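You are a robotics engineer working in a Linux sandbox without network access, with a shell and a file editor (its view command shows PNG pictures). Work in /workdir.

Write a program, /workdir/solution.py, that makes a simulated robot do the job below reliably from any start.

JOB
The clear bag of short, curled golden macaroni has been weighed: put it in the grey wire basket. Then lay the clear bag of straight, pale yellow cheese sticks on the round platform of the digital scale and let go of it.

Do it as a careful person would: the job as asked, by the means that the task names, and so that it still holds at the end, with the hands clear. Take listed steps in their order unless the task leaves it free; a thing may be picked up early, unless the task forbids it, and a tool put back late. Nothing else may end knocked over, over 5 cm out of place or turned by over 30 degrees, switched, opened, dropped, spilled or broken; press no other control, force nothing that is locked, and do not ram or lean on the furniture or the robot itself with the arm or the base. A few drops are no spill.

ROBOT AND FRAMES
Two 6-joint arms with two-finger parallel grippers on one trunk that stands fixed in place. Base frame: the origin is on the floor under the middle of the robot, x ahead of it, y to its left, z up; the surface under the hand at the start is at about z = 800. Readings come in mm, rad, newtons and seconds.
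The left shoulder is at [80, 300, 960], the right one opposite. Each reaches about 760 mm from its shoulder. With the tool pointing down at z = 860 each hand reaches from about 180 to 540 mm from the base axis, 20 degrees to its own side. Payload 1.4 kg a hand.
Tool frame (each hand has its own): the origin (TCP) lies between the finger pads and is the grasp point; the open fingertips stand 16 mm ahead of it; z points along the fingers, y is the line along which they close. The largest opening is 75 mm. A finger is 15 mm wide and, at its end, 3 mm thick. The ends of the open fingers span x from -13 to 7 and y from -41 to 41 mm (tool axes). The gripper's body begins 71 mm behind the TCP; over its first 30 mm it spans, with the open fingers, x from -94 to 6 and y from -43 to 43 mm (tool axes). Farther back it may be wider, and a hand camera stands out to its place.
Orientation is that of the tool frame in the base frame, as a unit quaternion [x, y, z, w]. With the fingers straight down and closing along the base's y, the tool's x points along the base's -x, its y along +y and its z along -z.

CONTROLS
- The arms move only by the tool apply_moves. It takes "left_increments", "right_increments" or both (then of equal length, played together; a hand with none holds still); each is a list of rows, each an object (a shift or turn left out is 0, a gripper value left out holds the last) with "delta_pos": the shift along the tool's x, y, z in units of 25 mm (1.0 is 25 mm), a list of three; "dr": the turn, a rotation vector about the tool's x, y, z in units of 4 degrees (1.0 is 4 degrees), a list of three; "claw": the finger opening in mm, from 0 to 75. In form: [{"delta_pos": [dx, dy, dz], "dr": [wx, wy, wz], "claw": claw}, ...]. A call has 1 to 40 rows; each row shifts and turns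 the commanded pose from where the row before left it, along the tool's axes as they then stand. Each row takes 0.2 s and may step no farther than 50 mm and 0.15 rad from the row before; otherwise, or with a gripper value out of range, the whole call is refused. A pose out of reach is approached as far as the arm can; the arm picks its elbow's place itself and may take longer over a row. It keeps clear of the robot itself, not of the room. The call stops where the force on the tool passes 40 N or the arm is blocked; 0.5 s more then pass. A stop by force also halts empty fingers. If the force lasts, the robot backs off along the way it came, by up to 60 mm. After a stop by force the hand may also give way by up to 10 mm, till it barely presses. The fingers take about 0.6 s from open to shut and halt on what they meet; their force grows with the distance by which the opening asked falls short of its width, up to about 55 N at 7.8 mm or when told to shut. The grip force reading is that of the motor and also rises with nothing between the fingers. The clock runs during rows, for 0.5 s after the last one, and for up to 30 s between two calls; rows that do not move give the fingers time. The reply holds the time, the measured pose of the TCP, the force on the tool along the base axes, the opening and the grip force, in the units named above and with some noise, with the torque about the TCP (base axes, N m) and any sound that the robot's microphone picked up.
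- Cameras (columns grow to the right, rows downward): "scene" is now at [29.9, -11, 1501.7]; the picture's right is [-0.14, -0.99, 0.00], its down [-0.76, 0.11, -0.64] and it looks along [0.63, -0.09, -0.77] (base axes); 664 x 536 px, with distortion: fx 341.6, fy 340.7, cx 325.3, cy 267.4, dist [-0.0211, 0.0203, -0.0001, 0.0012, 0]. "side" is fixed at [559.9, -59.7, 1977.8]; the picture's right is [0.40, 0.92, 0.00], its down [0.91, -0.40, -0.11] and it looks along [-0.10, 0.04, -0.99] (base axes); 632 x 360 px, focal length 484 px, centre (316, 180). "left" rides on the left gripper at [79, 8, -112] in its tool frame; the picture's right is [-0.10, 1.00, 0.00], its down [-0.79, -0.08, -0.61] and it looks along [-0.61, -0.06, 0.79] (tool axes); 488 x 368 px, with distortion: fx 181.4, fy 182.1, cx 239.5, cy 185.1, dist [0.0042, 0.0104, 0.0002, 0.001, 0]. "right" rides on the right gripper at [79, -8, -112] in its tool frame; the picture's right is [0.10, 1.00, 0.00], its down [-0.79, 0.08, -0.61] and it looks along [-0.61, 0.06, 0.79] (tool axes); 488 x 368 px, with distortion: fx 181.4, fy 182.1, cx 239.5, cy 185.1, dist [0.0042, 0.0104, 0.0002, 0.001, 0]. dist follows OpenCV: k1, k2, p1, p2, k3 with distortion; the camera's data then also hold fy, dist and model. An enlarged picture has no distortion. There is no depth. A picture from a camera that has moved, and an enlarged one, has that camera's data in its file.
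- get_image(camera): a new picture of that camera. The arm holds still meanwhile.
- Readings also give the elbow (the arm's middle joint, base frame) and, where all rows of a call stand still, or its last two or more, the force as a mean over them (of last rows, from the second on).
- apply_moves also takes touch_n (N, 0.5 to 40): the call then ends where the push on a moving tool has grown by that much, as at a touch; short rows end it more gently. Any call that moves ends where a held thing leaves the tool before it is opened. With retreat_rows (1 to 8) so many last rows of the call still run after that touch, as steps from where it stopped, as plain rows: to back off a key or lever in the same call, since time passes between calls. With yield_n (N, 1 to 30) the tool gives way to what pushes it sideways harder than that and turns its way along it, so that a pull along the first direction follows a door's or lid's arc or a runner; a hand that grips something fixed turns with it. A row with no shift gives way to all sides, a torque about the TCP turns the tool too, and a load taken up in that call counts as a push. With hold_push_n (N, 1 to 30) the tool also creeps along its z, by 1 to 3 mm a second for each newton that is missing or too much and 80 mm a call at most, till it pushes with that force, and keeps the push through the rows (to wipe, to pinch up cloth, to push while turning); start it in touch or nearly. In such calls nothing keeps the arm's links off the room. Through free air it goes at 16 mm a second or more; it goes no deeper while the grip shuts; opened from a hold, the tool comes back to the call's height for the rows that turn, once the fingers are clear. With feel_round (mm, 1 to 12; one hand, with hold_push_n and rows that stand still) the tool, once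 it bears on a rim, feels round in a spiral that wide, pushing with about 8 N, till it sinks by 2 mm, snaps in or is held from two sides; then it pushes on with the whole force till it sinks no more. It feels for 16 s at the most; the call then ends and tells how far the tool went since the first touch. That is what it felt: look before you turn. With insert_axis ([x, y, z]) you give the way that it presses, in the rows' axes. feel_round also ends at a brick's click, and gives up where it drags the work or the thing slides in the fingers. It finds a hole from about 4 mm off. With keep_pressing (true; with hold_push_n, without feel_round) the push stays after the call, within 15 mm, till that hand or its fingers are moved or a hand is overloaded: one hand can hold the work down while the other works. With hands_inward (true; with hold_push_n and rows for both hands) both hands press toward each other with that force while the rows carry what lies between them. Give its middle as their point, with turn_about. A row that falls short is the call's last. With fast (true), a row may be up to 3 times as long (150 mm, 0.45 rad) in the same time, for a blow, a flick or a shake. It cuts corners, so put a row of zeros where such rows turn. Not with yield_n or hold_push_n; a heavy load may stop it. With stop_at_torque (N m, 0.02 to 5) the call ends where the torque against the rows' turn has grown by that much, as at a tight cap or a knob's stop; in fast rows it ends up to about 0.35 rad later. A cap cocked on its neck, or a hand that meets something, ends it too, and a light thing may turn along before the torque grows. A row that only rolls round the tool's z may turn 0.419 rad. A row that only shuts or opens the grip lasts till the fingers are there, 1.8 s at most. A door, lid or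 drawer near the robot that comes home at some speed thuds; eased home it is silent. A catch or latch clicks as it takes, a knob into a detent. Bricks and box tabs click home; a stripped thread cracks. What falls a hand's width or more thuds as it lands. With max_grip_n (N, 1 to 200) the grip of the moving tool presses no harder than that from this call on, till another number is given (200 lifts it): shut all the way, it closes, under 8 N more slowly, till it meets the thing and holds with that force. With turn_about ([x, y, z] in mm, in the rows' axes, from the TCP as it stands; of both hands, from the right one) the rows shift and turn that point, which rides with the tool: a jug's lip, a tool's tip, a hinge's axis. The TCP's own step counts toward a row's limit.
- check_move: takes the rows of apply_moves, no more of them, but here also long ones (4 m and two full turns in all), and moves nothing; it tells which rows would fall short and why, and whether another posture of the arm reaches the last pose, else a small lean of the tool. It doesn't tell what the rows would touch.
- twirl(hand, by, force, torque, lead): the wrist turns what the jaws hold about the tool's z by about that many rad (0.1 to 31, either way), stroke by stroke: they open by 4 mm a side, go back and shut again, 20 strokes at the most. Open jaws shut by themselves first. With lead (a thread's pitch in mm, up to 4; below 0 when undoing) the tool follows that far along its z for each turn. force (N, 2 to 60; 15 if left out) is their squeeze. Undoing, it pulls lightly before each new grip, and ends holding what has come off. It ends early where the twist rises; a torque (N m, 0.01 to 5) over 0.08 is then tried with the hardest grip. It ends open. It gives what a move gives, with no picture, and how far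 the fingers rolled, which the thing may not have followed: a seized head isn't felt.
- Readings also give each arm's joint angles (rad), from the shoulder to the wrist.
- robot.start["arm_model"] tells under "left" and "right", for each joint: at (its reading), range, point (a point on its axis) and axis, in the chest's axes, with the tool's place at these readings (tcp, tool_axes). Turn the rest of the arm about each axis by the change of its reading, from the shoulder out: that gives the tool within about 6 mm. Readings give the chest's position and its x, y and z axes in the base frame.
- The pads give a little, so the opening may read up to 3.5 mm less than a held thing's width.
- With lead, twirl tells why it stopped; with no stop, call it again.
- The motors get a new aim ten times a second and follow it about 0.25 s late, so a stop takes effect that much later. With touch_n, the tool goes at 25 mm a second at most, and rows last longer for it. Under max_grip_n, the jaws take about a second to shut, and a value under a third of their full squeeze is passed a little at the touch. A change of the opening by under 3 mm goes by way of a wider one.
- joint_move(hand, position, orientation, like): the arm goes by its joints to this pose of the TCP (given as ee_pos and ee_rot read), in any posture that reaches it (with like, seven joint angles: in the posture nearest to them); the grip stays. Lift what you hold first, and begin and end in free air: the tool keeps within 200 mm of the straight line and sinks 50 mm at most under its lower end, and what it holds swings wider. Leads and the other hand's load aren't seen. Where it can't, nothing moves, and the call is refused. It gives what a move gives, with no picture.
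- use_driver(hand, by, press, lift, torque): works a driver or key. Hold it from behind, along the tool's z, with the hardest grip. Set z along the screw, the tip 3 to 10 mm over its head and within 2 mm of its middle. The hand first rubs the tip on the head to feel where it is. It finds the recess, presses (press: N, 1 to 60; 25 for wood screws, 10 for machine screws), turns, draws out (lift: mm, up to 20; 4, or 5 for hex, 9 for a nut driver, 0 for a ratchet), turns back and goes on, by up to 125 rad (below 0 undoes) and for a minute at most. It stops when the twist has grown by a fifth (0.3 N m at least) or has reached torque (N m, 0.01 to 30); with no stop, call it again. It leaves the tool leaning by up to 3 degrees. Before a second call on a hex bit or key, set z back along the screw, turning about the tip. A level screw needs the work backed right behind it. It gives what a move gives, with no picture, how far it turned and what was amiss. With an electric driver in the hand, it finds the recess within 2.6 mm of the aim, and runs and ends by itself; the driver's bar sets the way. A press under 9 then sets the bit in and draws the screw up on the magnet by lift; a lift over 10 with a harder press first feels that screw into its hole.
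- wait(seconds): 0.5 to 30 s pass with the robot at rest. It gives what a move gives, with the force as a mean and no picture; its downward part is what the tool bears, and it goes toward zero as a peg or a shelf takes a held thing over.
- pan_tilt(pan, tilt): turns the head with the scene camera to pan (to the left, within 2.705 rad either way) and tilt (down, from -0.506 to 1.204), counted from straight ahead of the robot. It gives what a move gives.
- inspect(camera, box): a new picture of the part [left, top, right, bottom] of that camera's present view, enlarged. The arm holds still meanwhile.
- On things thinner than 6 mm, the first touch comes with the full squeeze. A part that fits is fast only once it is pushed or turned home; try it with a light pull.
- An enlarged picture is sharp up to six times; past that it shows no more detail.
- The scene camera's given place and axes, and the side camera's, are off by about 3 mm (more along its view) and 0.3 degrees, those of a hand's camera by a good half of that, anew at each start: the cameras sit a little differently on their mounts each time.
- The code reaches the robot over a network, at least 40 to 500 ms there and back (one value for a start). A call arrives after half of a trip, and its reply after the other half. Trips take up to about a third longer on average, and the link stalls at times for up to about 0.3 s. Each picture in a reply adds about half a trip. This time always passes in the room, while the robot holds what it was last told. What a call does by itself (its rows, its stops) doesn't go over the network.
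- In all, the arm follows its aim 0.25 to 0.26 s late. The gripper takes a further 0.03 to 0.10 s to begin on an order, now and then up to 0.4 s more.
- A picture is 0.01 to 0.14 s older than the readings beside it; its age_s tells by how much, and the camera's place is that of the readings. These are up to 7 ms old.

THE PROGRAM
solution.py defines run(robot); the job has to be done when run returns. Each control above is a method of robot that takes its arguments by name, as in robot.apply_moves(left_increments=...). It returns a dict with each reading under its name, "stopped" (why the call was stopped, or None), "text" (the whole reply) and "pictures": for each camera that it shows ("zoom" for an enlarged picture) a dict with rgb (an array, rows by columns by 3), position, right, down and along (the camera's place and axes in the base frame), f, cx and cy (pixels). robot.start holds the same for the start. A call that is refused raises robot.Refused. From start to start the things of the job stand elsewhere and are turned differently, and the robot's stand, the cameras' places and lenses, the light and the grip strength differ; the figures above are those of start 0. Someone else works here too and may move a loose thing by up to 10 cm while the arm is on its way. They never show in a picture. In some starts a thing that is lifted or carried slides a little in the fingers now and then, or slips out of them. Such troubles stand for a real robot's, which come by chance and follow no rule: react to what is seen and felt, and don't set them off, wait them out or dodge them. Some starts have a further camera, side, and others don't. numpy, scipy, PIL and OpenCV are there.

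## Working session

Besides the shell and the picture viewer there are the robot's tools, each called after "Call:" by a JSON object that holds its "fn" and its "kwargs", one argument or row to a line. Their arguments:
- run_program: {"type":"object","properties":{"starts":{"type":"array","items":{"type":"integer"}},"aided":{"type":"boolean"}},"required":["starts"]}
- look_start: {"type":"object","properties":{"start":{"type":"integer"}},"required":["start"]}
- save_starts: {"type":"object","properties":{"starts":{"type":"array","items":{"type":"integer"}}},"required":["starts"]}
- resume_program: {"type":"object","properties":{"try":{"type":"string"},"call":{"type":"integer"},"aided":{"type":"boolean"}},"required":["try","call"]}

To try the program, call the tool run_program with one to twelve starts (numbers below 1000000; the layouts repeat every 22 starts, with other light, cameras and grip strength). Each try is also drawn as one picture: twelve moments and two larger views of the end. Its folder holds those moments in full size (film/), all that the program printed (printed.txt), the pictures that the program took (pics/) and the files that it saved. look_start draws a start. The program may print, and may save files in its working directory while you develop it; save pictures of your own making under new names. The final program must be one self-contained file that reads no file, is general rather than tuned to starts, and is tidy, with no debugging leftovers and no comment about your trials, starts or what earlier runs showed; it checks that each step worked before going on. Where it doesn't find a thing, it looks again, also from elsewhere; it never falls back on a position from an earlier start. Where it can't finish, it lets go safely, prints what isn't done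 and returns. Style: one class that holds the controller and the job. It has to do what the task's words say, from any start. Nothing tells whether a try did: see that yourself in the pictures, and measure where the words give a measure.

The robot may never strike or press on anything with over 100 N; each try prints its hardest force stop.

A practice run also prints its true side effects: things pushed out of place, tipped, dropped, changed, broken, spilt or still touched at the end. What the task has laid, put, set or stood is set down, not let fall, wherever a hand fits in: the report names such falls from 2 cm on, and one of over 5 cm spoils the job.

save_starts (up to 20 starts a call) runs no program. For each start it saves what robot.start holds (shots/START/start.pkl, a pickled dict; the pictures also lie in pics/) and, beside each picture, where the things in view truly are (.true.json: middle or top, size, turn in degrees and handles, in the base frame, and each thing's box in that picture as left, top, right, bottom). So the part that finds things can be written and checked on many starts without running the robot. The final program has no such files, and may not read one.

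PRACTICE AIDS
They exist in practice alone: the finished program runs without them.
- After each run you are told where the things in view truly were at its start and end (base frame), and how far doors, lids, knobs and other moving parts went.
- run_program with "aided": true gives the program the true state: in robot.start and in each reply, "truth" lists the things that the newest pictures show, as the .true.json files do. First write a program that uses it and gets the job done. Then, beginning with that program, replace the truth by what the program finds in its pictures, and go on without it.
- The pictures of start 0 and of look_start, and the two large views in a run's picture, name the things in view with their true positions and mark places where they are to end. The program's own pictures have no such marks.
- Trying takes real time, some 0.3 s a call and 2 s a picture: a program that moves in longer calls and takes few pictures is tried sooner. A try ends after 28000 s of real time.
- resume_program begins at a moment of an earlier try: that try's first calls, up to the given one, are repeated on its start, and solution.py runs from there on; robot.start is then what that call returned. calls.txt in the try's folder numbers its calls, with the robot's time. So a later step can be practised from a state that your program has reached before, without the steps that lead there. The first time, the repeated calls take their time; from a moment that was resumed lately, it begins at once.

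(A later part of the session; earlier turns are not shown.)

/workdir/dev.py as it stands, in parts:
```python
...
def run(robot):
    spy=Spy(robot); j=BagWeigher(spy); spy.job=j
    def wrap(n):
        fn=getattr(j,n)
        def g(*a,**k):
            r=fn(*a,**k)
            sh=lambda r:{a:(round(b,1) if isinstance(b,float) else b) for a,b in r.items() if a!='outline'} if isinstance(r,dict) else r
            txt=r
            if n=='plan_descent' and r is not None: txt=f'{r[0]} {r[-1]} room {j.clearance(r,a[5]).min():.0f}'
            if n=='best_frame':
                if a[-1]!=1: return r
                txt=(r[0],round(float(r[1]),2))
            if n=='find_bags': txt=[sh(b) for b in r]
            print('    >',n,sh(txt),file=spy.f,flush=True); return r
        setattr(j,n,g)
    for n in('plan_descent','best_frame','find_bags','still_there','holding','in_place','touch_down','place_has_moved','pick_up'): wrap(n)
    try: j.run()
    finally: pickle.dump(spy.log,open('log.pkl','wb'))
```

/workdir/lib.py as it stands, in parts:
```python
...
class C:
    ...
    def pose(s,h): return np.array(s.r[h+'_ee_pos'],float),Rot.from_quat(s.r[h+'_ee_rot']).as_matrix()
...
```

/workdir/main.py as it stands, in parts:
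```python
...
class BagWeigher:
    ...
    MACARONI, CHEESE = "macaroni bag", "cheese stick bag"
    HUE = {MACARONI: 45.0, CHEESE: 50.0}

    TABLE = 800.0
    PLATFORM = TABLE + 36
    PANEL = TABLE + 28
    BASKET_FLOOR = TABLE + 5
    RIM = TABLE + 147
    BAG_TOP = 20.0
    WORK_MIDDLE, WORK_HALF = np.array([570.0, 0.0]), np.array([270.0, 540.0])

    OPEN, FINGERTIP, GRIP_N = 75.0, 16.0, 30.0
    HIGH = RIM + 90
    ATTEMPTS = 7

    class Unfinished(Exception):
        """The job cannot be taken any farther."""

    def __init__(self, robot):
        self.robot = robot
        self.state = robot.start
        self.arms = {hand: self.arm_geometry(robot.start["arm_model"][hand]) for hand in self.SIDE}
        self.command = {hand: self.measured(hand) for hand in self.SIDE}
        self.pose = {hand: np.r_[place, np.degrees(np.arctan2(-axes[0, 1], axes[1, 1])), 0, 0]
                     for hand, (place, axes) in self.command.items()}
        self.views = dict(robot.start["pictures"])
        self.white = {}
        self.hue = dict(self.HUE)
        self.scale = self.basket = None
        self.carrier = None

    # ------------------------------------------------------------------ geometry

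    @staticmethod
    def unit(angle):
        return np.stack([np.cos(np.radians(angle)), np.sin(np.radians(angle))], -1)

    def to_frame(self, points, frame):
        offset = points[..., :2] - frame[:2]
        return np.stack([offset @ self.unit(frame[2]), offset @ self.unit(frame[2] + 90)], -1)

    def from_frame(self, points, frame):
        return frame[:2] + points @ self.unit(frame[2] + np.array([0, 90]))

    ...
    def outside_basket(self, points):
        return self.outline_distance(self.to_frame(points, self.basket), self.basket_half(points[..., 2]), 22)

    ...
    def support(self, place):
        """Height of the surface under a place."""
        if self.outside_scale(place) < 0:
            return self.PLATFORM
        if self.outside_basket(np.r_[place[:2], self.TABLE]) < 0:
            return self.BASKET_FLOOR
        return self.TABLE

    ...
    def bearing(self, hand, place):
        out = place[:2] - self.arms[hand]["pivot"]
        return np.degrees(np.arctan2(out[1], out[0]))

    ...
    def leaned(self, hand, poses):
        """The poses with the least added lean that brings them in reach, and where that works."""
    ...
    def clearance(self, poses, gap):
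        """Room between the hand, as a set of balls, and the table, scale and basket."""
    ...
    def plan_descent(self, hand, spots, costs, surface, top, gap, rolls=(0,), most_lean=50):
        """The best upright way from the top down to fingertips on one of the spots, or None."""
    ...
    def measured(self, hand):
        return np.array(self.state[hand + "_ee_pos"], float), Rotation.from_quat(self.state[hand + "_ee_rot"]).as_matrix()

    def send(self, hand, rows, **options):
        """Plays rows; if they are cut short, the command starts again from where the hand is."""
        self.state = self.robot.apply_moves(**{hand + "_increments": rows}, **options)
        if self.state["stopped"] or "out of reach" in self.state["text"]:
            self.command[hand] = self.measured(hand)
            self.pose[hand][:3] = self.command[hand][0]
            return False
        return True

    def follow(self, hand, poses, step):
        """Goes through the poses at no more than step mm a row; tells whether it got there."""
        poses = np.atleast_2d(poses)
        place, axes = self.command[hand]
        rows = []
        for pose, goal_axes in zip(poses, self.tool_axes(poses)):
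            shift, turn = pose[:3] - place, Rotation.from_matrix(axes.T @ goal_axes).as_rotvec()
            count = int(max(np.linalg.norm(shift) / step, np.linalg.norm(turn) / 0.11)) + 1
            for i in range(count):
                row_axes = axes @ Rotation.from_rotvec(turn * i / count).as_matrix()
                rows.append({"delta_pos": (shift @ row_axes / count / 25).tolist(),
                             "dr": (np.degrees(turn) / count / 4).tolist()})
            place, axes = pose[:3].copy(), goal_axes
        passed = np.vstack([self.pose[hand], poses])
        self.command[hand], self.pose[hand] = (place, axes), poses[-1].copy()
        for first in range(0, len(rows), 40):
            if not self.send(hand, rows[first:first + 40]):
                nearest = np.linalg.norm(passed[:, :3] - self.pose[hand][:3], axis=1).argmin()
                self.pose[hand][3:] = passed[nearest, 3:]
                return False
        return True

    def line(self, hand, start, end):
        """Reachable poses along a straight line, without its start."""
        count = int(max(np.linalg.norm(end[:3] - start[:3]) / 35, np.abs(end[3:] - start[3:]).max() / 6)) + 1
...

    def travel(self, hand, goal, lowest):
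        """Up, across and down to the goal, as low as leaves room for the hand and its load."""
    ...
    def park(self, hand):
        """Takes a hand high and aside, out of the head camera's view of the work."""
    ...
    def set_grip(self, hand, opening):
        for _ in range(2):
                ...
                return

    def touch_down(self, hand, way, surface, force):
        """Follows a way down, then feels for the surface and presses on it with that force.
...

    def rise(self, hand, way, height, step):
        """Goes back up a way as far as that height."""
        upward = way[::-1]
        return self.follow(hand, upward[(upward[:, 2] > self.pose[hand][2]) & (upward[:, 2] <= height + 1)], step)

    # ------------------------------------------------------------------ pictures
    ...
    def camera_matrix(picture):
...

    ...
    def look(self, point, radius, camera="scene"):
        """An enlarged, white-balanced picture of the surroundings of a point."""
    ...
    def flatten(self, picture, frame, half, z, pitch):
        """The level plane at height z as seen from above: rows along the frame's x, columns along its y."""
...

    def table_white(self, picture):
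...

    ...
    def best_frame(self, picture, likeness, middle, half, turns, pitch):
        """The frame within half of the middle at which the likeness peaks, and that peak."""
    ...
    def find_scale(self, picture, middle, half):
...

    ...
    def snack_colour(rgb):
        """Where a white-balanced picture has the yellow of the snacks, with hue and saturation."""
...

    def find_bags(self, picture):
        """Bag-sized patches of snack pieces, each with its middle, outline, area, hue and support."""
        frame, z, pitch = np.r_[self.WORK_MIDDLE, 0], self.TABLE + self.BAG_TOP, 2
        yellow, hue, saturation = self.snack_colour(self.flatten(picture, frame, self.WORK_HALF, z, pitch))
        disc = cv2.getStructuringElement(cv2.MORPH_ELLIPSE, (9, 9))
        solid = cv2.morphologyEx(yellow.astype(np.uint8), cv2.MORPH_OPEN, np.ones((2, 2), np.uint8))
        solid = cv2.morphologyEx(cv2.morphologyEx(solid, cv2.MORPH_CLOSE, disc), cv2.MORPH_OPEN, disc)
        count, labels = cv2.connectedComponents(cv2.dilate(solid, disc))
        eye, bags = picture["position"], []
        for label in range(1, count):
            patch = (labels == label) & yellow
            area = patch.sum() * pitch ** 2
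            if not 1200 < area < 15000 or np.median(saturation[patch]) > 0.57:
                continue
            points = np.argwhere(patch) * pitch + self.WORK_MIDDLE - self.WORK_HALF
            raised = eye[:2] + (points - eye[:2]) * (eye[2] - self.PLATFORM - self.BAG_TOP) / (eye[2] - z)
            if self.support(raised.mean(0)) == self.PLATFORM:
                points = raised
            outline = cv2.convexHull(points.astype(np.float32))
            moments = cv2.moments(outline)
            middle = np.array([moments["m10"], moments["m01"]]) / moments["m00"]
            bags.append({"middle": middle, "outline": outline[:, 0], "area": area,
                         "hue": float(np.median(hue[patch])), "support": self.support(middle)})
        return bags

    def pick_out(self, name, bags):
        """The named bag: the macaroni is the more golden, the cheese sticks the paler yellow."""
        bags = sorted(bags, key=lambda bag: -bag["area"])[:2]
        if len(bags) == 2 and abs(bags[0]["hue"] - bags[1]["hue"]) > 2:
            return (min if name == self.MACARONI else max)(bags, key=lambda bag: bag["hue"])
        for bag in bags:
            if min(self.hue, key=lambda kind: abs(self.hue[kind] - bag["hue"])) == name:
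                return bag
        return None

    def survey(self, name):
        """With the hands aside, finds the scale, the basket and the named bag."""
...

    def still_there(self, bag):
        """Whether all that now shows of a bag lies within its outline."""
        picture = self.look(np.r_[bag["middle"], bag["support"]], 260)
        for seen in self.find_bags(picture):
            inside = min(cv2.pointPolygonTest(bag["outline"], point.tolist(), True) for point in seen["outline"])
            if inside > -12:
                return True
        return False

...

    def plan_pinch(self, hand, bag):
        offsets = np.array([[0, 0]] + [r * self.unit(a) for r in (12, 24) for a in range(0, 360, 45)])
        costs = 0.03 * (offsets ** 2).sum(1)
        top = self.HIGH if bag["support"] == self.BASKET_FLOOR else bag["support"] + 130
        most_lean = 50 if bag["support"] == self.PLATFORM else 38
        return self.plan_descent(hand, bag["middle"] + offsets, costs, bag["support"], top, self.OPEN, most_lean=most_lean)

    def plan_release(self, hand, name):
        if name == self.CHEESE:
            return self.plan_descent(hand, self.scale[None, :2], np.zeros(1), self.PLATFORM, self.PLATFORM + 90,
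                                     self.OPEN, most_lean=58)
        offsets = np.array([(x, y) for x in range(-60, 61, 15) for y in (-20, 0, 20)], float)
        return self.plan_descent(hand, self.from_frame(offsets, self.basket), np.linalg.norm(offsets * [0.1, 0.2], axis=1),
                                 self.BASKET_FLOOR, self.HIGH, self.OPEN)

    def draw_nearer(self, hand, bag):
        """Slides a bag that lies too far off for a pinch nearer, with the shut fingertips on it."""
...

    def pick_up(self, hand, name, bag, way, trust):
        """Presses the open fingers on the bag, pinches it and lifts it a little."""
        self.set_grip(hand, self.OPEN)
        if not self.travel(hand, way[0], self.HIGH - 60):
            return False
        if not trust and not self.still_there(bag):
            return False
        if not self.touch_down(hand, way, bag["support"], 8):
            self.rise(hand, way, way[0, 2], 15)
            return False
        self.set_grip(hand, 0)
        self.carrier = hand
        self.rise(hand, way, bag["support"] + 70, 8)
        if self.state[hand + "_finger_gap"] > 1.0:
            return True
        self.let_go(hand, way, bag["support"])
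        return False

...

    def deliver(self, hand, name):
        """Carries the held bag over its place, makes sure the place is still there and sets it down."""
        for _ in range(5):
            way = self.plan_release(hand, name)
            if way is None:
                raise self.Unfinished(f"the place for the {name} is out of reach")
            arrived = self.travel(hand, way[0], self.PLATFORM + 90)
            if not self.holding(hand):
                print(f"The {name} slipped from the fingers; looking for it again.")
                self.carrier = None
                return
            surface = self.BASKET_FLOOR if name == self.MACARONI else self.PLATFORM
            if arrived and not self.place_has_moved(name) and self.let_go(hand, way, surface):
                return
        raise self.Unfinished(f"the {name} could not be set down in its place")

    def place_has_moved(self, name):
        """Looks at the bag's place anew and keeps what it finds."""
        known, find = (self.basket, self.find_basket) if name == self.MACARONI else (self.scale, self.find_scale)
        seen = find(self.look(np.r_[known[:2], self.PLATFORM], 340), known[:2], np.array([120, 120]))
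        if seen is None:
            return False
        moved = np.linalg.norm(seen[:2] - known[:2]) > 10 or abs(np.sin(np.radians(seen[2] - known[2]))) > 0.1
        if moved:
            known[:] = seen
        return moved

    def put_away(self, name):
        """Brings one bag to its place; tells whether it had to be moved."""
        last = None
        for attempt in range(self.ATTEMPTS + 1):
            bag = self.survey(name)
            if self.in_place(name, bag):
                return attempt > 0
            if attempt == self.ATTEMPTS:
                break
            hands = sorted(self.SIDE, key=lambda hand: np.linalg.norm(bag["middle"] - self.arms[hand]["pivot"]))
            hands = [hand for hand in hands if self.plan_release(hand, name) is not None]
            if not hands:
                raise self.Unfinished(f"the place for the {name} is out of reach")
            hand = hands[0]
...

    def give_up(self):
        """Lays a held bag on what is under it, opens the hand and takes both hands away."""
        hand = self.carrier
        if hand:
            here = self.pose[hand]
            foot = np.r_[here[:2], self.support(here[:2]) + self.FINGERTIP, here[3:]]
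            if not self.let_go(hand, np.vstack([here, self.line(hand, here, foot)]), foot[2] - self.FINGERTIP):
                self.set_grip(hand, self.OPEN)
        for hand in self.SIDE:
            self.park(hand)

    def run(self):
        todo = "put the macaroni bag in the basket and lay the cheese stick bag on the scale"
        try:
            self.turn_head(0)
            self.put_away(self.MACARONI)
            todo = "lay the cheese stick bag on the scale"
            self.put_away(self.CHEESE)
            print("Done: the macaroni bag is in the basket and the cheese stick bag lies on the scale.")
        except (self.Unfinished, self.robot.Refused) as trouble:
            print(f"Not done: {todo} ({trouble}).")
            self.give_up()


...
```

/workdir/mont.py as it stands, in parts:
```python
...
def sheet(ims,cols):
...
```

```bash
cd /workdir && cat > stuck.py <<'EOF'
import pickle,glob,cv2,json,sys,numpy as np
from main import BagWeigher as B
from mont import sheet
def yellow(pic):
    rgb=pic['rgb'].astype(np.float32)
    pale=rgb[(rgb.min(2)>0.7*rgb.max(2))&(rgb.sum(2)>np.median(rgb.sum(2)))]
    return B.snack_colour(rgb/np.median(pale,axis=0))[0]
def load(f):
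    d=json.load(open(f.replace('.png','.json'))); d={k:(np.array(v) if isinstance(v,list) else v) for k,v in d.items()}; d['rgb']=cv2.imread(f)[...,::-1]; return d
pairs=[]
for pre in sys.argv[1:]:
  for f in sorted(glob.glob(f'runs/{pre}_*/hand.pkl')):
    P=pickle.load(open(f,'rb'))
    for a,b in zip(P,P[1:]):
        if a['tag']=='opened' and b['tag']=='raised' and b['h']!=44 and 15<b['pose'][0][2]-a['pose'][0][2] and a['pose'][0][2]<900: pairs.append((f.split('/')[1],b['h'],b['pose'][0][2]-a['pose'][0][2],a['pic'],b['pic']))
pairs.append(('011',37,27,load('runs/009_start10/pics/041_right.png'),load('runs/011_start10/pics/043_right.png')))
pairs.append(('009',77,60,load('runs/009_start10/pics/041_right.png'),load('runs/009_start10/pics/044_right.png')))
if __name__=='__main__':
  ims=[]
  for n,h,dz,a,b in pairs:
    win=np.zeros((368,488),bool); win[70:250,130:350]=1
    ya,yb=yellow(a)&win,yellow(b)&win
    ca,cb=np.argwhere(ya).mean(0),np.argwhere(yb).mean(0)
    print(n,h,round(dz),'IoU %.2f area %.2f'%((ya&yb).sum()/(ya|yb).sum(),yb.sum()/ya.sum()),'shift',(cb-ca).round(1),ya.sum())
    ims.append(np.vstack([p['rgb'][70:250,130:350,::-1] for p in (a,b)]))
  cv2.imwrite('v/z.png',sheet(ims[::3]+ims[-2:],7))
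EOF
python stuck.py 017
```

```text
017_start10 13 24 IoU 0.50 area 1.05 shift [-19.8   3.4] 8767
017_start10 13 24 IoU 0.62 area 0.82 shift [-9.4  4.2] 9563
017_start10 12 23 IoU 0.16 area 1.34 shift [-18.5  -0.1] 2568
017_start10 9 26 IoU 0.15 area 1.29 shift [-27.4  -2.6] 3699
017_start11 12 30 IoU 0.37 area 0.77 shift [-17.    7.1] 10385
017_start11 13 33 IoU 0.47 area 0.83 shift [-14.    1.1] 10346
017_start11 12 27 IoU 0.30 area 1.21 shift [-26.4  -1. ] 6238
017_start11 12 25 IoU 0.32 area 1.31 shift [-27.2  -1.2] 5217
017_start2 14 32 IoU 0.52 area 0.76 shift [-8.3  4.2] 10250
017_start2 14 33 IoU 0.39 area 0.91 shift [-17.8   7. ] 7635
017_start2 10 22 IoU 0.25 area 1.39 shift [-24.4   4.9] 4099
017_start2 10 34 IoU 0.39 area 0.86 shift [-13.2   3. ] 6099
017_start3 13 26 IoU 0.58 area 0.87 shift [-6.8 -0.3] 8967
017_start3 12 39 IoU 0.50 area 0.87 shift [-16.5  -5. ] 9771
017_start3 10 16 IoU 0.58 area 1.01 shift [-10.7  -2.9] 6208
017_start3 18 18 IoU 0.29 area 1.19 shift [-13.8  -0.3] 3179
017_start4 14 33 IoU 0.63 area 0.77 shift [-6.   3.1] 12326
017_start4 12 26 IoU 0.68 area 0.83 shift [-8.  -0.8] 13290
017_start4 8 19 IoU 0.55 area 1.00 shift [-12.3  -3.7] 5877
017_start7 14 31 IoU 0.53 area 0.92 shift [-13.6  -2.1] 8054
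017_start7 9 20 IoU 0.45 area 1.03 shift [-19.9  -1.8] 4864
017_start7 12 18 IoU 0.44 area 1.10 shift [-15.7  -1. ] 3542
017_start8 14 32 IoU 0.52 area 0.94 shift [-12.5   4.9] 8817
017_start8 12 32 IoU 0.56 area 0.87 shift [-13.6   3.4] 10599
017_start8 11 16 IoU 0.34 area 1.01 shift [-17.9   7.7] 6178
017_start8 9 26 IoU 0.32 area 1.12 shift [-22.7  -0.7] 4697
017_start9 14 15 IoU 0.65 area 0.98 shift [-4.7  2.4] 9532
017_start9 13 22 IoU 0.55 area 1.01 shift [-11.   -3.3] 9729
011 37 27 IoU 0.67 area 1.13 shift [-4.6  0.3] 4901
009 77 60 IoU 0.73 area 1.02 shift [-1.6 -2.4] 4901
```

View /workdir/v/z.png

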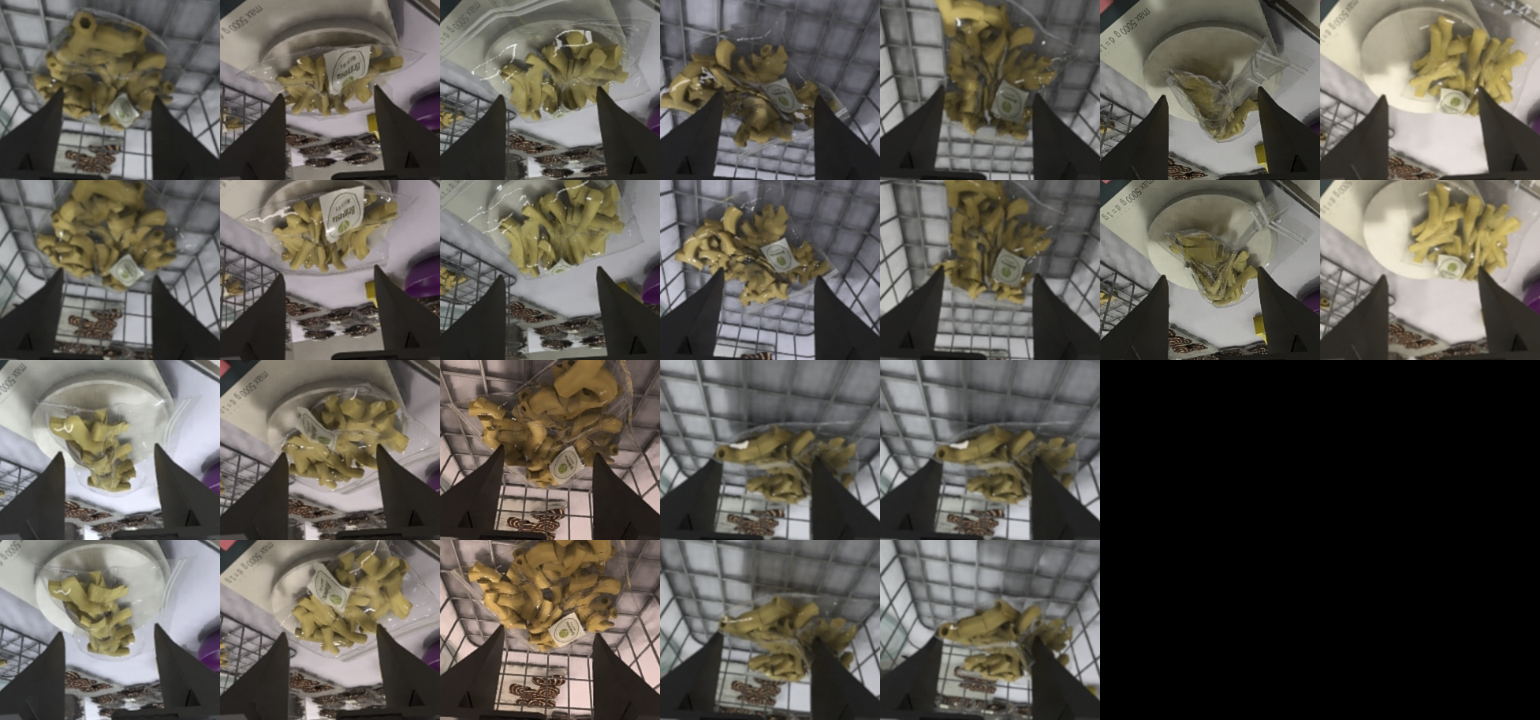

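```bash
cd /workdir && cat > stuck2.py <<'EOF'
from stuck import *
out=[]
for n,h,dz,a,b in pairs:
    def proj(p,X):
        u,v,d=B.camera_matrix(p)@(X-p['position']); return np.array([u/d,v/d])
    # point 150 mm along the view of a
    X=a['position']+150*np.array(a['along']); pred=proj(b,X)[1]-proj(a,X)[1]
    rr,cc=np.indices((368,488)); win=np.hypot(cc-240,rr-170)<85
    r=[]
    for p in(a,b):
        y=cv2.morphologyEx((yellow(p)&win).astype(np.uint8),cv2.MORPH_OPEN,np.ones((3,3),np.uint8))
        r.append(np.percentile(np.nonzero(y)[0],[50,80,90]))
    d=r[1]-r[0]
    print(n,h,round(dz),'pred %.0f'%pred,d,(d/pred).round(2))
EOF
python stuck2.py 017
```

```text
017_start10 13 24 pred -24 [-13. -17. -18.] [0.53 0.7  0.74]
017_start10 13 24 pred -21 [ -9. -12. -13.] [0.42 0.56 0.61]
017_start10 12 23 pred -23 [-17. -22. -20.] [0.73 0.94 0.86]
017_start10 9 26 pred -29 [-26.  -26.6 -25. ] [0.89 0.91 0.86]
017_start11 12 30 pred -39 [-10. -19. -28.] [0.26 0.49 0.72]
017_start11 13 33 pred -24 [-12. -15. -19.] [0.5  0.62 0.79]
017_start11 12 27 pred -29 [-22. -24. -22.] [0.76 0.83 0.76]
017_start11 12 25 pred -26 [-21. -23. -23.] [0.8  0.87 0.87]
017_start2 14 32 pred -20 [ -8.  -11.8 -16. ] [0.41 0.6  0.81]
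017_start2 14 33 pred -23 [-17. -21. -21.] [0.74 0.91 0.91]
017_start2 10 22 pred -22 [-11.   -9.  -11.1] [0.51 0.42 0.51]
017_start2 10 34 pred -35 [ -1. -13.  -9.] [0.03 0.37 0.26]
017_start3 13 26 pred -18 [ -7. -10. -13.] [0.4  0.57 0.74]
017_start3 12 39 pred -27 [-13. -17. -21.] [0.48 0.63 0.78]
017_start3 10 16 pred -15 [-10. -12. -11.] [0.66 0.79 0.72]
017_start3 18 18 pred -17 [-16. -15. -16.] [0.92 0.86 0.92]
017_start4 14 33 pred -14 [ -6. -10. -14.] [0.42 0.69 0.97]
017_start4 12 26 pred -15 [-6. -7. -8.] [0.4  0.46 0.53]
017_start4 8 19 pred -18 [-10. -11. -11.] [0.57 0.62 0.62]
017_start7 14 31 pred -19 [-11. -16. -19.] [0.57 0.83 0.99]
017_start7 9 20 pred -23 [-16. -13. -16.] [0.7  0.57 0.7 ]
017_start7 12 18 pred -18 [-16. -14. -15.] [0.87 0.76 0.81]
017_start8 14 32 pred -21 [-8. -9. -7.] [0.37 0.42 0.33]
017_start8 12 32 pred -21 [-11. -15. -20.] [0.51 0.7  0.93]
017_start8 11 16 pred -14 [-12. -15. -15.] [0.87 1.08 1.08]
017_start8 9 26 pred -26 [-20. -21. -20.] [0.78 0.82 0.78]
017_start9 14 15 pred -13 [-4. -5. -8.] [0.3  0.38 0.61]
017_start9 13 22 pred -22 [ -7. -12. -14.] [0.32 0.54 0.63]
011 37 27 pred -24 [-3. -3. -2.] [0.12 0.12 0.08]
009 77 60 pred -49 [-1. -1. -2.] [0.02 0.02 0.04]
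```

```bash
cd /workdir && cat > cover.py <<'EOF'
import pickle,numpy as np,types,sys
from main import BagWeigher as B
np.set_printoptions(precision=0,suppress=True,linewidth=200)
st=pickle.load(open('shots/0/start.pkl','rb'))
j=B(types.SimpleNamespace(start=st))
rng=np.random.default_rng(1); bad=0;n=0; res=[]
for sx,sy in [(500,0),(550,0),(600,0),(550,50),(600,50),(500,50),(550,-50),(600,-50)]:
  for k in range(25):
    d=rng.uniform(30,100)*j.unit(rng.uniform(0,360))
    j.scale=np.array([sx,sy,0.]); j.basket=np.r_[np.array([sx-40,sy-230])+d,0]
    if j.basket[1]+100>sy-64: continue
    bag={'middle':np.array([sx+4.,sy+6]),'support':j.PLATFORM}
    w=j.plan_pinch('right',bag); r=j.plan_release('right',j.MACARONI); n+=1
    f=lambda w:None if w is None else (w[-1],round(j.clearance(w,75).min()))
    if w is None or r is None or j.clearance(w,75).min()<14 or j.clearance(r,75).min()<14:
        bad+=1; print(sx,sy,d,'pinch',f(w),'rel',f(r),'| left pinch',f(j.plan_pinch('left',bag)),'left rel',f(j.plan_release('left',j.MACARONI)))
print(bad,n)
EOF
python cover.py | sed 's/array//g'
```

```text
600 0 [23. 64.] pinch (([592.,  20., 852.,  -8.,  48.,   0.]), 9) rel (([ 635., -166.,  821.,   -1.,   30.,    0.]), 31) | left pinch (([601.,  17., 852., -73.,  48.,   0.]), 38) left rel None
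600 0 [-53.  61.] pinch (([592.,  20., 852.,  -8.,  48.,   0.]), 13) rel (([ 507., -169.,  821.,    1.,    2.,    0.]), 30) | left pinch (([601.,  17., 852., -73.,  48.,   0.]), 41) left rel (([ 458., -141.,  821.,  -69.,   32.,    0.]), 4)
550 50 [-24.  62.] pinch (([542.,  70., 852.,  -9.,  48.,   0.]), 12) rel (([ 486., -118.,  821.,    1.,    0.,    0.]), 31) | left pinch (([553.,  64., 852., -86.,  36.,   0.]), 27) left rel (([ 521., -114.,  821.,  -22.,   38.,    0.]), 19)
550 50 [-53.  64.] pinch (([542.,  70., 852.,  -9.,  48.,   0.]), 9) rel (([ 457., -116.,  821.,    2.,    0.,    0.]), 29) | left pinch (([555.,  66., 852., -94.,  46.,   0.]), 47) left rel (([ 507., -114.,  821.,   -9.,   40.,    0.]), 25)
4 183
```

```bash
cd /workdir && cat > flap.py <<'EOF'
import pickle,glob,numpy as np,types,cv2
from main import BagWeigher as B
from mont import sheet
np.set_printoptions(precision=0,suppress=True,linewidth=200)
st=pickle.load(open('shots/0/start.pkl','rb'))
ims=[];seen=set()
for f in sorted(glob.glob('runs/0[01][78]_*/log.pkl')):
    L=[e for e in pickle.load(open(f,'rb')) if e['tag'].startswith('survey')and e['cam']=='zoom']
    if not L: continue
    e=L[0]; j=B(types.SimpleNamespace(start=st)); p=dict(e['pic']); p['rgb']=cv2.GaussianBlur(p['rgb'].astype(np.float32),(0,0),.6); p['rgb']/=j.table_white(p)
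    t=[t for t in e['truth'] if t['name'][:4]=='chee'][0]; c=np.array(t['centre'][:2])
    if tuple(c) in seen: continue
    seen.add(tuple(c))
    j.scale=j.find_scale(p,j.WORK_MIDDLE,j.WORK_HALF-80); j.basket=np.array([500,-230,0.])
    b=j.pick_out(j.CHEESE,j.find_bags(p))
    fr=np.r_[c,t['yaw']]
    print(f.split('/')[1],t['yaw'],j.to_frame(b['middle'],fr),j.to_frame(b['outline'],fr).min(0),j.to_frame(b['outline'],fr).max(0),t.get('size'))
    im=np.clip(j.flatten(p,fr,np.array([100,100]),815,1)*220,0,255).astype(np.uint8)[...,::-1].copy()
    cv2.drawMarker(im,(100,100),(0,0,255),0,8); ims.append(im)
print(p['rgb'].shape)
cv2.imwrite('v/z.png',sheet(ims,7))
EOF
python flap.py
```

```text
008_start0 51.0 [ -6. -17.] [-70. -59.] [55. 25.] [126.0, 127.0, 26.0]
008_start10 -92.0 [ -4. -24.] [-65. -67.] [53. 22.] [126.0, 127.0, 26.0]
008_start12 -93.0 [ -2. -17.] [-61. -61.] [54. 30.] [126.0, 127.0, 26.0]
008_start18 -87.0 [ -1. -25.] [-59. -68.] [54. 20.] [126.0, 127.0, 26.0]
008_start26 52.0 [ -1. -13.] [-63. -55.] [58. 30.] [126.0, 127.0, 26.0]
008_start3 42.0 [-10. -21.] [-75. -62.] [50. 21.] [126.0, 127.0, 26.0]
017_start11 101.0 [ -3. -16.] [-61. -59.] [55. 29.] [126.0, 127.0, 26.0]
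017_start2 -12.0 [ -7. -20.] [-68. -62.] [52. 25.] [126.0, 127.0, 26.0]
017_start5 -130.0 [  0. -26.] [-60. -69.] [58. 18.] [126.0, 127.0, 26.0]
017_start6 10.0 [-14. -25.] [-77. -66.] [46. 17.] [126.0, 127.0, 26.0]
017_start7 -24.0 [ -4. -28.] [-64. -72.] [54. 18.] [126.0, 127.0, 26.0]
017_start8 -55.0 [-10. -27.] [-68. -71.] [47. 20.] [126.0, 127.0, 26.0]
017_start9 -70.0 [ -2. -22.] [-61. -67.] [55. 26.] [126.0, 127.0, 26.0]
(536, 664, 3)
```

View /workdir/v/z.png

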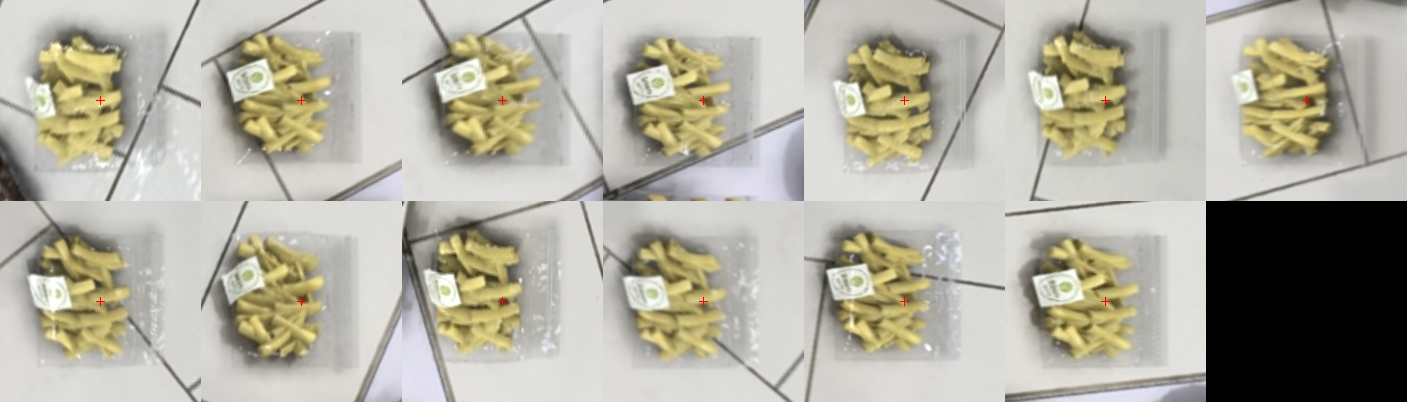

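```bash
cd /workdir && python - <<'EOF'
s=open('main.py').read()
old=s[s.index('    def find_bags(self, picture):'):s.index('    def pick_out(')]
new='''    def find_bags(self, picture):
        """Bag-sized patches of snack pieces, each with its middle, outline, area, hue and support."""
        frame, z, pitch = np.r_[self.WORK_MIDDLE, 0], self.TABLE + self.BAG_TOP, 2
        plane = self.flatten(picture, frame, self.WORK_HALF, z, pitch)
        yellow, hue, saturation = self.snack_colour(plane)
        disc = cv2.getStructuringElement(cv2.MORPH_ELLIPSE, (9, 9))
        solid = cv2.morphologyEx(yellow.astype(np.uint8), cv2.MORPH_OPEN, np.ones((2, 2), np.uint8))
        solid = cv2.morphologyEx(cv2.morphologyEx(solid, cv2.MORPH_CLOSE, disc), cv2.MORPH_OPEN, disc)
        count, labels = cv2.connectedComponents(cv2.dilate(solid, disc))
        eye, bags = picture["position"], []
        for label in range(1, count):
            patch = (labels == label) & yellow
            area = patch.sum() * pitch ** 2
            if not 1200 < area < 15000 or np.median(saturation[patch]) > 0.57:
                continue
            points = np.argwhere(patch) * pitch + self.WORK_MIDDLE - self.WORK_HALF
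            raised = eye[:2] + (points - eye[:2]) * (eye[2] - self.PLATFORM - self.BAG_TOP) / (eye[2] - z)
            if self.support(raised.mean(0)) == self.PLATFORM:
                points = raised
            outline = cv2.convexHull(points.astype(np.float32))
            moments = cv2.moments(outline)
            middle = np.array([moments["m10"], moments["m01"]]) / moments["m00"]
            bags.append({"middle": middle, "outline": outline[:, 0], "area": area, "support": self.support(middle),
                         "hue": float(np.median(hue[patch])), "flap": self.flap_side(plane, patch)})
        return bags

    @staticmethod
    def flap_side(plane, patch):
        """The way from a bag's contents to its empty flap, which lies opposite the white label."""
        pixels = np.argwhere(patch)
        hull = cv2.fillConvexPoly(np.zeros(patch.shape, np.float32), cv2.convexHull(pixels[:, ::-1].copy()), 1)
        whiteness = cv2.blur(hull * np.clip(plane[..., 2] - 0.6, 0, None), (11, 11))
        away = pixels.mean(0) - np.unravel_index(whiteness.argmax(), whiteness.shape)
        return away / np.linalg.norm(away)

'''
open('main.py','w').write(s.replace(old,new))
EOF
cat > flap.py <<'EOF'
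import pickle,glob,numpy as np,types,cv2,sys
from main import BagWeigher as B
from mont import sheet
np.set_printoptions(precision=0,suppress=True,linewidth=200)
st=pickle.load(open('shots/0/start.pkl','rb'))
ims=[];seen=set();E=[]
for f in sorted(glob.glob('runs/*/log.pkl')):
    L=[e for e in pickle.load(open(f,'rb')) if e['tag'].startswith('survey')and e['cam']=='zoom']
    for e in L:
        t=[t for t in e['truth'] or [] if t['name'][:4]=='chee']
        if not t: continue
        t=t[0]; c=np.array(t['centre'][:2])
        if (f,tuple(c//4)) in seen: continue
        seen.add((f,tuple(c//4)))
        j=B(types.SimpleNamespace(start=st)); p=dict(e['pic']); p['rgb']=cv2.GaussianBlur(p['rgb'].astype(np.float32),(0,0),.6); p['rgb']/=j.table_white(p)
        if e is L[0]: sc=j.find_scale(p,j.WORK_MIDDLE,j.WORK_HALF-80)
        j.scale=sc; j.basket=np.array([500,-230,0.])
        b=j.pick_out(j.CHEESE,j.find_bags(p))
        if b is None: print(f,'none'); continue
        e0=np.linalg.norm(b['middle']-c); e1=np.linalg.norm(b['middle']+15*b['flap']-c)
        E.append((b['support']>800,e0,e1))
        if b['support']>800 or e1>15:
            im=np.clip(j.flatten(p,np.r_[c,0],np.array([90,90]),b['support']+15,1)*220,0,255).astype(np.uint8)[...,::-1].copy()
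            cv2.drawMarker(im,(90,90),(0,0,255),0,8); a=(b['middle']-c+90)[::-1]; cv2.arrowedLine(im,tuple(a.astype(int).tolist()),tuple((a+15*b['flap'][::-1]).astype(int).tolist()),(255,0,0),2); ims.append(im)
E=np.array(E)
for k in(0,1): print('on scale' if k else 'table'); print(E[E[:,0]==k,1]); print(E[E[:,0]==k,2])
cv2.imwrite('v/z.png',sheet(ims,8))
EOF
python flap.py
```

```text
table
[17. 24. 17. 18. 24. 17. 25. 13. 24. 24. 16. 21. 24. 21. 26. 28. 29. 28. 29. 22.]
[ 8. 13. 11.  8. 13. 11. 15.  2. 12. 13.  1.  7. 12. 10. 18. 18. 14. 15. 14. 11.]
on scale
[ 9. 11. 18.  7. 19. 19.  7. 15. 17. 13. 21. 25.]
[ 7. 25. 23.  8.  4. 15.  8.  1.  2.  7.  9. 11.]
```

View /workdir/v/z.png

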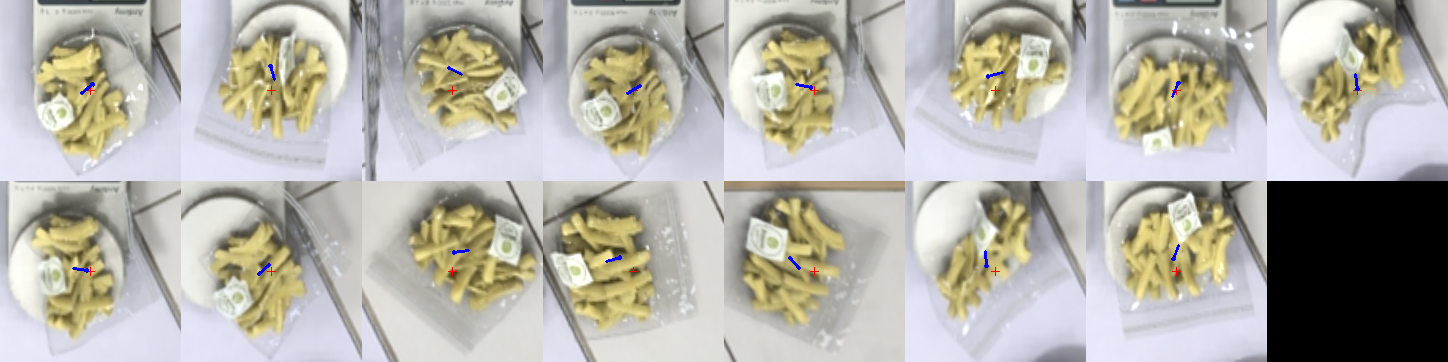

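```bash
cd /workdir && cp main.py main_v1.py && python - <<'EOF'
s=open('main.py').read()
def rep(a,b):
    global s
    assert s.count(a)==1,(s.count(a),a)
    s=s.replace(a,b)
def section(start,end,new):
    global s
    i=s.index(start); k=s.index(end,i); s=s[:i]+new+s[k:]
rep('''    OPEN, FINGERTIP, GRIP_N = 75.0, 16.0, 30.0
    HIGH = RIM + 90
    ATTEMPTS = 7
''','''    OPEN, FINGERTIP, FIRM_FOLD = 75.0, 16.0, 2.0
    GRIP_N, PRESS_N = 30.0, 8.0
    HIGH = RIM + 90
    ATTEMPTS = 8
''')
rep('''    BAG_TOP = 20.0
''','''    BAG_TOP, FLAP_SHIFT = 20.0, 15.0
''')
rep('''        self.carrier = None

    # ------------------------------------------------------------------ geometry
''','''        self.carrier = None
        self.pinched_at = np.zeros(2)

    # ------------------------------------------------------------------ geometry
''')
rep('''        poses = np.atleast_2d(poses)
        place, axes''','''        poses = np.atleast_2d(poses)
        if not len(poses):
            return True
        place, axes''')
rep('''    @staticmethod
    def outline_distance(''','''    @staticmethod
    def differ(frame, other):
        return np.linalg.norm(frame[:2] - other[:2]) > 10 or abs(np.sin(np.radians(frame[2] - other[2]))) > 0.1

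    @staticmethod
    def outline_distance(''')
rep('''    def rise(self, hand, way, height, step):
        """Goes back up a way as far as that height."""
        upward = way[::-1]
        return self.follow(hand, upward[(upward[:, 2] > self.pose[hand][2]) & (upward[:, 2] <= height + 1)], step)
''','''    def slide(self, hand, way, height, step):
        """Goes up or down a way to that height."""
        heights = np.linspace(self.pose[hand][2], height, int(abs(height - self.pose[hand][2]) / 20) + 2)[1:]
        poses = np.column_stack([np.interp(heights, way[::-1, 2], column) for column in way[::-1].T])
        poses[:, 2] = heights
        return self.follow(hand, self.leaned(hand, poses)[0], step)
''')
section('    def still_there(self, bag):','    def plan_pinch(','''    def unchanged(self, bag):
        """Whether the bag and the basket, as far as the arm lets them show, are still where they were."""
        picture = self.look(np.r_[self.WORK_MIDDLE, self.TABLE], 540)
        basket, _ = self.best_frame(picture, self.basket_likeness, self.basket[:2], np.array([110, 110]),
                                    self.basket[2] + np.arange(-12, 13, 3), 3)
        inside = [min(cv2.pointPolygonTest(bag["outline"], point.tolist(), True) for point in seen["outline"])
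                  for seen in self.find_bags(picture)]
        return max(inside, default=-np.inf) > -12 and not self.differ(basket, self.basket)

    def place_has_moved(self, name):
        """Looks at the bag's place anew and keeps what it finds."""
        known, find = (self.basket, self.find_basket) if name == self.MACARONI else (self.scale, self.find_scale)
        seen = find(self.look(np.r_[known[:2], self.PLATFORM], 340), known[:2], np.array([120, 120]))
        if seen is None or not self.differ(seen, known):
            return False
        known[:] = seen
        return True

    def hand_view(self, hand):
        """A picture of the hand's camera, where it shows snacks, and each pixel's distance from the fingertips."""
        picture = self.robot.get_image(camera=hand)["pictures"][hand]
        u, v, depth = self.camera_matrix(picture) @ (self.fingertips(hand) - picture["position"])
        rgb = picture["rgb"].astype(np.float32)
        pale = rgb[(rgb.min(2) > 0.7 * rgb.max(2)) & (rgb.sum(2) > np.median(rgb.sum(2)))]
        yellow = self.snack_colour(rgb / (np.median(pale, axis=0) if len(pale) else np.float32(255)))[0]
        yellow = cv2.morphologyEx(yellow.astype(np.uint8), cv2.MORPH_OPEN, np.ones((3, 3), np.uint8)) > 0
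        rows, columns = np.indices(yellow.shape)
        return picture, yellow, np.hypot(columns - u / depth, rows - v / depth) * depth / picture["f"]

    def holding(self, hand):
        """Whether the shut fingers stand apart, or the hand's camera sees snacks at their tips."""
        if self.state[hand + "_finger_gap"] > 1.0:
            return True
        _, yellow, distance = self.hand_view(hand)
        return yellow[distance < 35].mean() > 0.15

    def stays_behind(self, hand, way, height):
        """Raises the open hand; tells whether the bag moves in its picture as a thing at rest does."""
        spot, views = self.fingertips(hand), [self.hand_view(hand)]
        self.slide(hand, way, height, 10)
        views.append(self.hand_view(hand))
        spot_rows, bag_rows = [], []
        for picture, yellow, distance in views:
            rows = np.nonzero(yellow & (distance < 75))[0]
            if len(rows) < 200:
                return True
            _, v, depth = self.camera_matrix(picture) @ (spot - picture["position"])
            spot_rows.append(v / depth)
            bag_rows.append(np.percentile(rows, 80))
        return bag_rows[0] - bag_rows[1] > 0.25 * (spot_rows[0] - spot_rows[1])

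    # ------------------------------------------------------------------ the job

    def whole_middle(self, bag):
        """The middle of a bag with its empty flap."""
        return bag["middle"] + self.FLAP_SHIFT * bag["flap"]

    def in_place(self, name, bag):
        if name == self.MACARONI:
            return self.outside_basket(np.r_[bag["middle"], self.RIM]) < 0
        return bag["support"] == self.PLATFORM and np.linalg.norm(self.whole_middle(bag) - self.scale[:2]) < 27

''')
rep('''    def send(self, hand''','''    def fingertips(self, hand):
        place, axes = self.measured(hand)
        return place + self.FINGERTIP * axes[:, 2]

    def send(self, hand''')
rep('''            return self.plan_descent(hand, self.scale[None, :2], np.zeros(1), self.PLATFORM, self.PLATFORM + 90,
                                     self.OPEN, most_lean=58)
''','''            spot = self.from_frame(self.pinched_at, np.r_[self.scale[:2], self.bearing(hand, self.scale)])
            return self.plan_descent(hand, spot[None], np.zeros(1), self.PLATFORM, self.PLATFORM + 90,
                                     self.OPEN, most_lean=58)
''')
section('    def pick_up(self','    def deliver(self','''    def pick_up(self, hand, bag, way, trust):
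        """Presses the open fingers on the bag, pinches a fold and lifts it a little; tells whether it is firm."""
        self.set_grip(hand, self.OPEN)
        if not self.travel(hand, way[0], self.HIGH - 60) or not (trust or self.unchanged(bag)):
            return False
        if not self.touch_down(hand, way, bag["support"], self.PRESS_N):
            self.slide(hand, way, way[0, 2], 15)
            return False
        self.set_grip(hand, 0)
        self.carrier = hand
        self.pinched_at = self.to_frame(self.fingertips(hand), np.r_[self.whole_middle(bag), way[-1, 3]])
        self.slide(hand, way, self.measured(hand)[0][2] + 40, 8)
        if self.state[hand + "_finger_gap"] >= self.FIRM_FOLD:
            return True
        if self.state[hand + "_finger_gap"] < 1.0 or not self.set_down(hand, way, bag["support"]):
            self.release(hand, way, self.pose[hand][2])
        return False

    def set_down(self, hand, way, surface):
        """Lowers the load to the foot of a way and lets go of it; backs out with it if that fails."""
        down = way[way[:, 2] < self.pose[hand][2] + 1]
        if not self.touch_down(hand, down if len(down) else way[-1:], surface, 0):
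            return False
        self.release(hand, way, self.measured(hand)[0][2] + 12)
        return True

    def release(self, hand, way, height):
        """Opens with no weight on the bag, works it off a finger that it clings to, and backs out."""
        for attempt in range(4):
            self.slide(hand, way, height, 6)
            if attempt:
                self.set_grip(hand, self.OPEN / 2)
            self.set_grip(hand, self.OPEN)
            if self.stays_behind(hand, way, height + 35):
                break
        self.carrier = None
        self.slide(hand, way, max(way[0, 2], self.pose[hand][2]), 14)

''')
section('    def deliver(self','    def give_up(self','''    def deliver(self, hand, name):
        """Carries the held bag over its place, makes sure the place is still there and sets it down."""
        surface = self.BASKET_FLOOR if name == self.MACARONI else self.PLATFORM
        for _ in range(5):
            way = self.plan_release(hand, name)
            if way is None:
                raise self.Unfinished(f"the place for the {name} is out of reach")
            arrived = self.travel(hand, way[0], self.PLATFORM + 90)
            if not self.holding(hand):
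                print(f"The {name} slipped from the fingers; looking for it again.")
                self.carrier = None
                return
            if arrived and not self.place_has_moved(name) and self.set_down(hand, way, surface):
                return
        raise self.Unfinished(f"the {name} could not be set down in its place")

    def put_away(self, name):
        """Brings one bag to its place and sees that it lies there."""
        last = None
        for _ in range(self.ATTEMPTS):
            bag = self.survey(name)
            if self.in_place(name, bag):
                return
            self.pinched_at = np.zeros(2)
            hands = sorted(self.SIDE, key=lambda hand: np.linalg.norm(bag["middle"] - self.arms[hand]["pivot"]))
            hand = next((hand for hand in hands if self.plan_release(hand, name) is not None), None)
            if hand is None:
                raise self.Unfinished(f"the place for the {name} is out of reach")
            seen = np.r_[bag["middle"], self.basket[:2]]
            seen_before = last is not None and np.abs(seen - last).max() < 8
            last = seen
            way = self.plan_pinch(hand, bag)
            if way is None:
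                self.draw_nearer(hand, bag)
            elif self.pick_up(hand, bag, way, seen_before):
                self.deliver(hand, name)
        if not self.in_place(name, self.survey(name)):
            raise self.Unfinished(f"the {name} does not lie in its place")

''')
section('    def give_up(self','    def run(self','''    def give_up(self):
        """Lays a held bag on what is under it, opens the hand and takes both hands away."""
        hand = self.carrier
        try:
            if hand:
                here, surface = self.pose[hand], self.support(self.pose[hand][:2])
                way = np.vstack([here, self.line(hand, here, np.r_[here[:2], surface + self.FINGERTIP, here[3:]])])
                if not self.set_down(hand, way, surface):
                    self.release(hand, way, self.pose[hand][2])
            for hand in self.SIDE:
                self.park(hand)
        except (self.Unfinished, self.robot.Refused) as trouble:
            print(f"The hands could not be taken away ({trouble}).")

''')
rep('''"""Lowers the load to the foot of a way and lets go of it; backs out with it if that fails."""''','''"""Lowers the load to the foot of a way and lets go of it; tells whether it landed."""''')
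open('main.py','w').write(s)
d=open('dev.py').read()
d=d.replace("'still_there',","'unchanged','stays_behind',")
d=d.replace("spy.job=j\n","spy.job=j\n    vary(j,spy)\n")
d=d.replace("            if n=='best_frame':\n                if a[-1]!=1: return r","            if n=='best_frame':\n                if a[-1]!=1 and len(a[-2])!=9: return r")
d+='''
def vary(j,spy):
    import random
    rng=random.Random(str(j.state['left_ee_pos'])+str(j.state['right_ee_pos'])); fn=j.put_away
    def g(name):
        if VARY: j.GRIP_N,j.PRESS_N=rng.choice(VARY)
        print('    # COND',name[:4],j.GRIP_N,j.PRESS_N,file=spy.f); return fn(name)
    j.put_away=g
VARY=[(30,8),(30,11),(45,8),(45,11)]
'''
open('dev.py','w').write(d)
EOF
cat > picks.py <<'EOF'
"""one line per pick from detail.txt"""
import re,glob,sys,numpy as np
def nums(s): return [float(x) for x in re.findall(r'-?\d+\.?\d*',s)]
for pre in sys.argv[1:]:
  for f in sorted(glob.glob(f'runs/{pre}_*/detail.txt')):
    out=[];T={};cond='';name='maca';prev=None;sc=None
    for l in open(f):
        m=re.match(r'\s+T (\w+) \[(.*?)\]',l)
        if m:
            new=np.array(nums(m[2]))
            if m[1] in('deli','digi') and m[1] in T: out.append(f'<{m[1]} {(new-T[m[1]])[:2].astype(int)} in {prev["tag"] if prev else ""}>')
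            T[m[1]]=new; continue
        if '# COND' in l: w=l.split(); name=w[2]; out.append(f'\n   {name} G{w[3]} P{w[4]}:'); continue
        m=re.match(r'(\d+) \[(\d+)\] (\S+) (\w) p\[(.*?)\] e\[(.*?)\] ori\[(.*?)\] F\[(.*?)\] gap (\S+) gf (\S+)(.*)',l)
        if m:
            c=dict(n=m[1],tag=m[3],p=nums(m[5]),e=nums(m[6]),o=nums(m[7]),F=nums(m[8]),gap=float(m[9]),gf=float(m[10]),rest=m[11].strip())
            if c['tag']=='pick_up/set_grip' and c['gap']<60: out.append(f"#{c['n']} lean{prev['o'][1]:.0f} z{prev['p'][2]:.0f} lag{prev['e'][2]:.0f} F{prev['F'][2]:.0f} g0={c['gap']}")
            if c['tag']=='pick_up/slide': out.append(f"g1={c['gap']}")
            if c['tag']=='deliver/travel': out.append(f"g2={c['gap']}")
            if c['tag']=='release/set_grip' and prev['tag']=='release/slide': out.append(f"rel(g={prev['gap']},h={T[name][2]:.0f})")
            if c['tag'].startswith('draw') and 'DRAW' not in out[-1]: out.append('DRAW')
            if c['rest']: out.append(f"[{c['n']} {c['tag']} {c['rest'][:9]} {'LEFT' if 'left the' in c['rest'] else c['rest'][9:70]}]")
            prev=c; continue
        m=re.match(r'\s+> (\w+) (.*)',l)
        if m:
            if m[1] in('unchanged','stays_behind','touch_down','holding','pick_up') and 'False' in m[2]: out.append('!'+m[1])
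            if m[1]=='stays_behind': out.append(f'h={T[name][2]:.0f}')
            if m[1]=='place_has_moved' and 'True' in m[2]: out.append('MOVED')
            if m[1]=='in_place' and (name=='chee' and T['chee'][2]>835): out.append(f"{'OK' if 'True' in m[2] else 'REDO'} off{(T['chee']-T['digi']-[30,0,0])[:2].astype(int)}")
            elif m[1]=='in_place' and 'True' in m[2]: out.append('OK')
    print(f.split('/')[1],' '.join(out))
EOF
cat main.py dev.py > solution.py && python -c "import solution" && python -m pyflakes main.py 2>/dev/null; grep -n "rise\|let_go" main.py
```

```text
130:        rise = np.arctan2(above, ahead) + np.arctan2(fore * np.sin(elbow), upper + fore * np.cos(elbow))
131:        bends = np.stack([np.pi / 2 - rise, elbow, rise - elbow - slope], -1)
```

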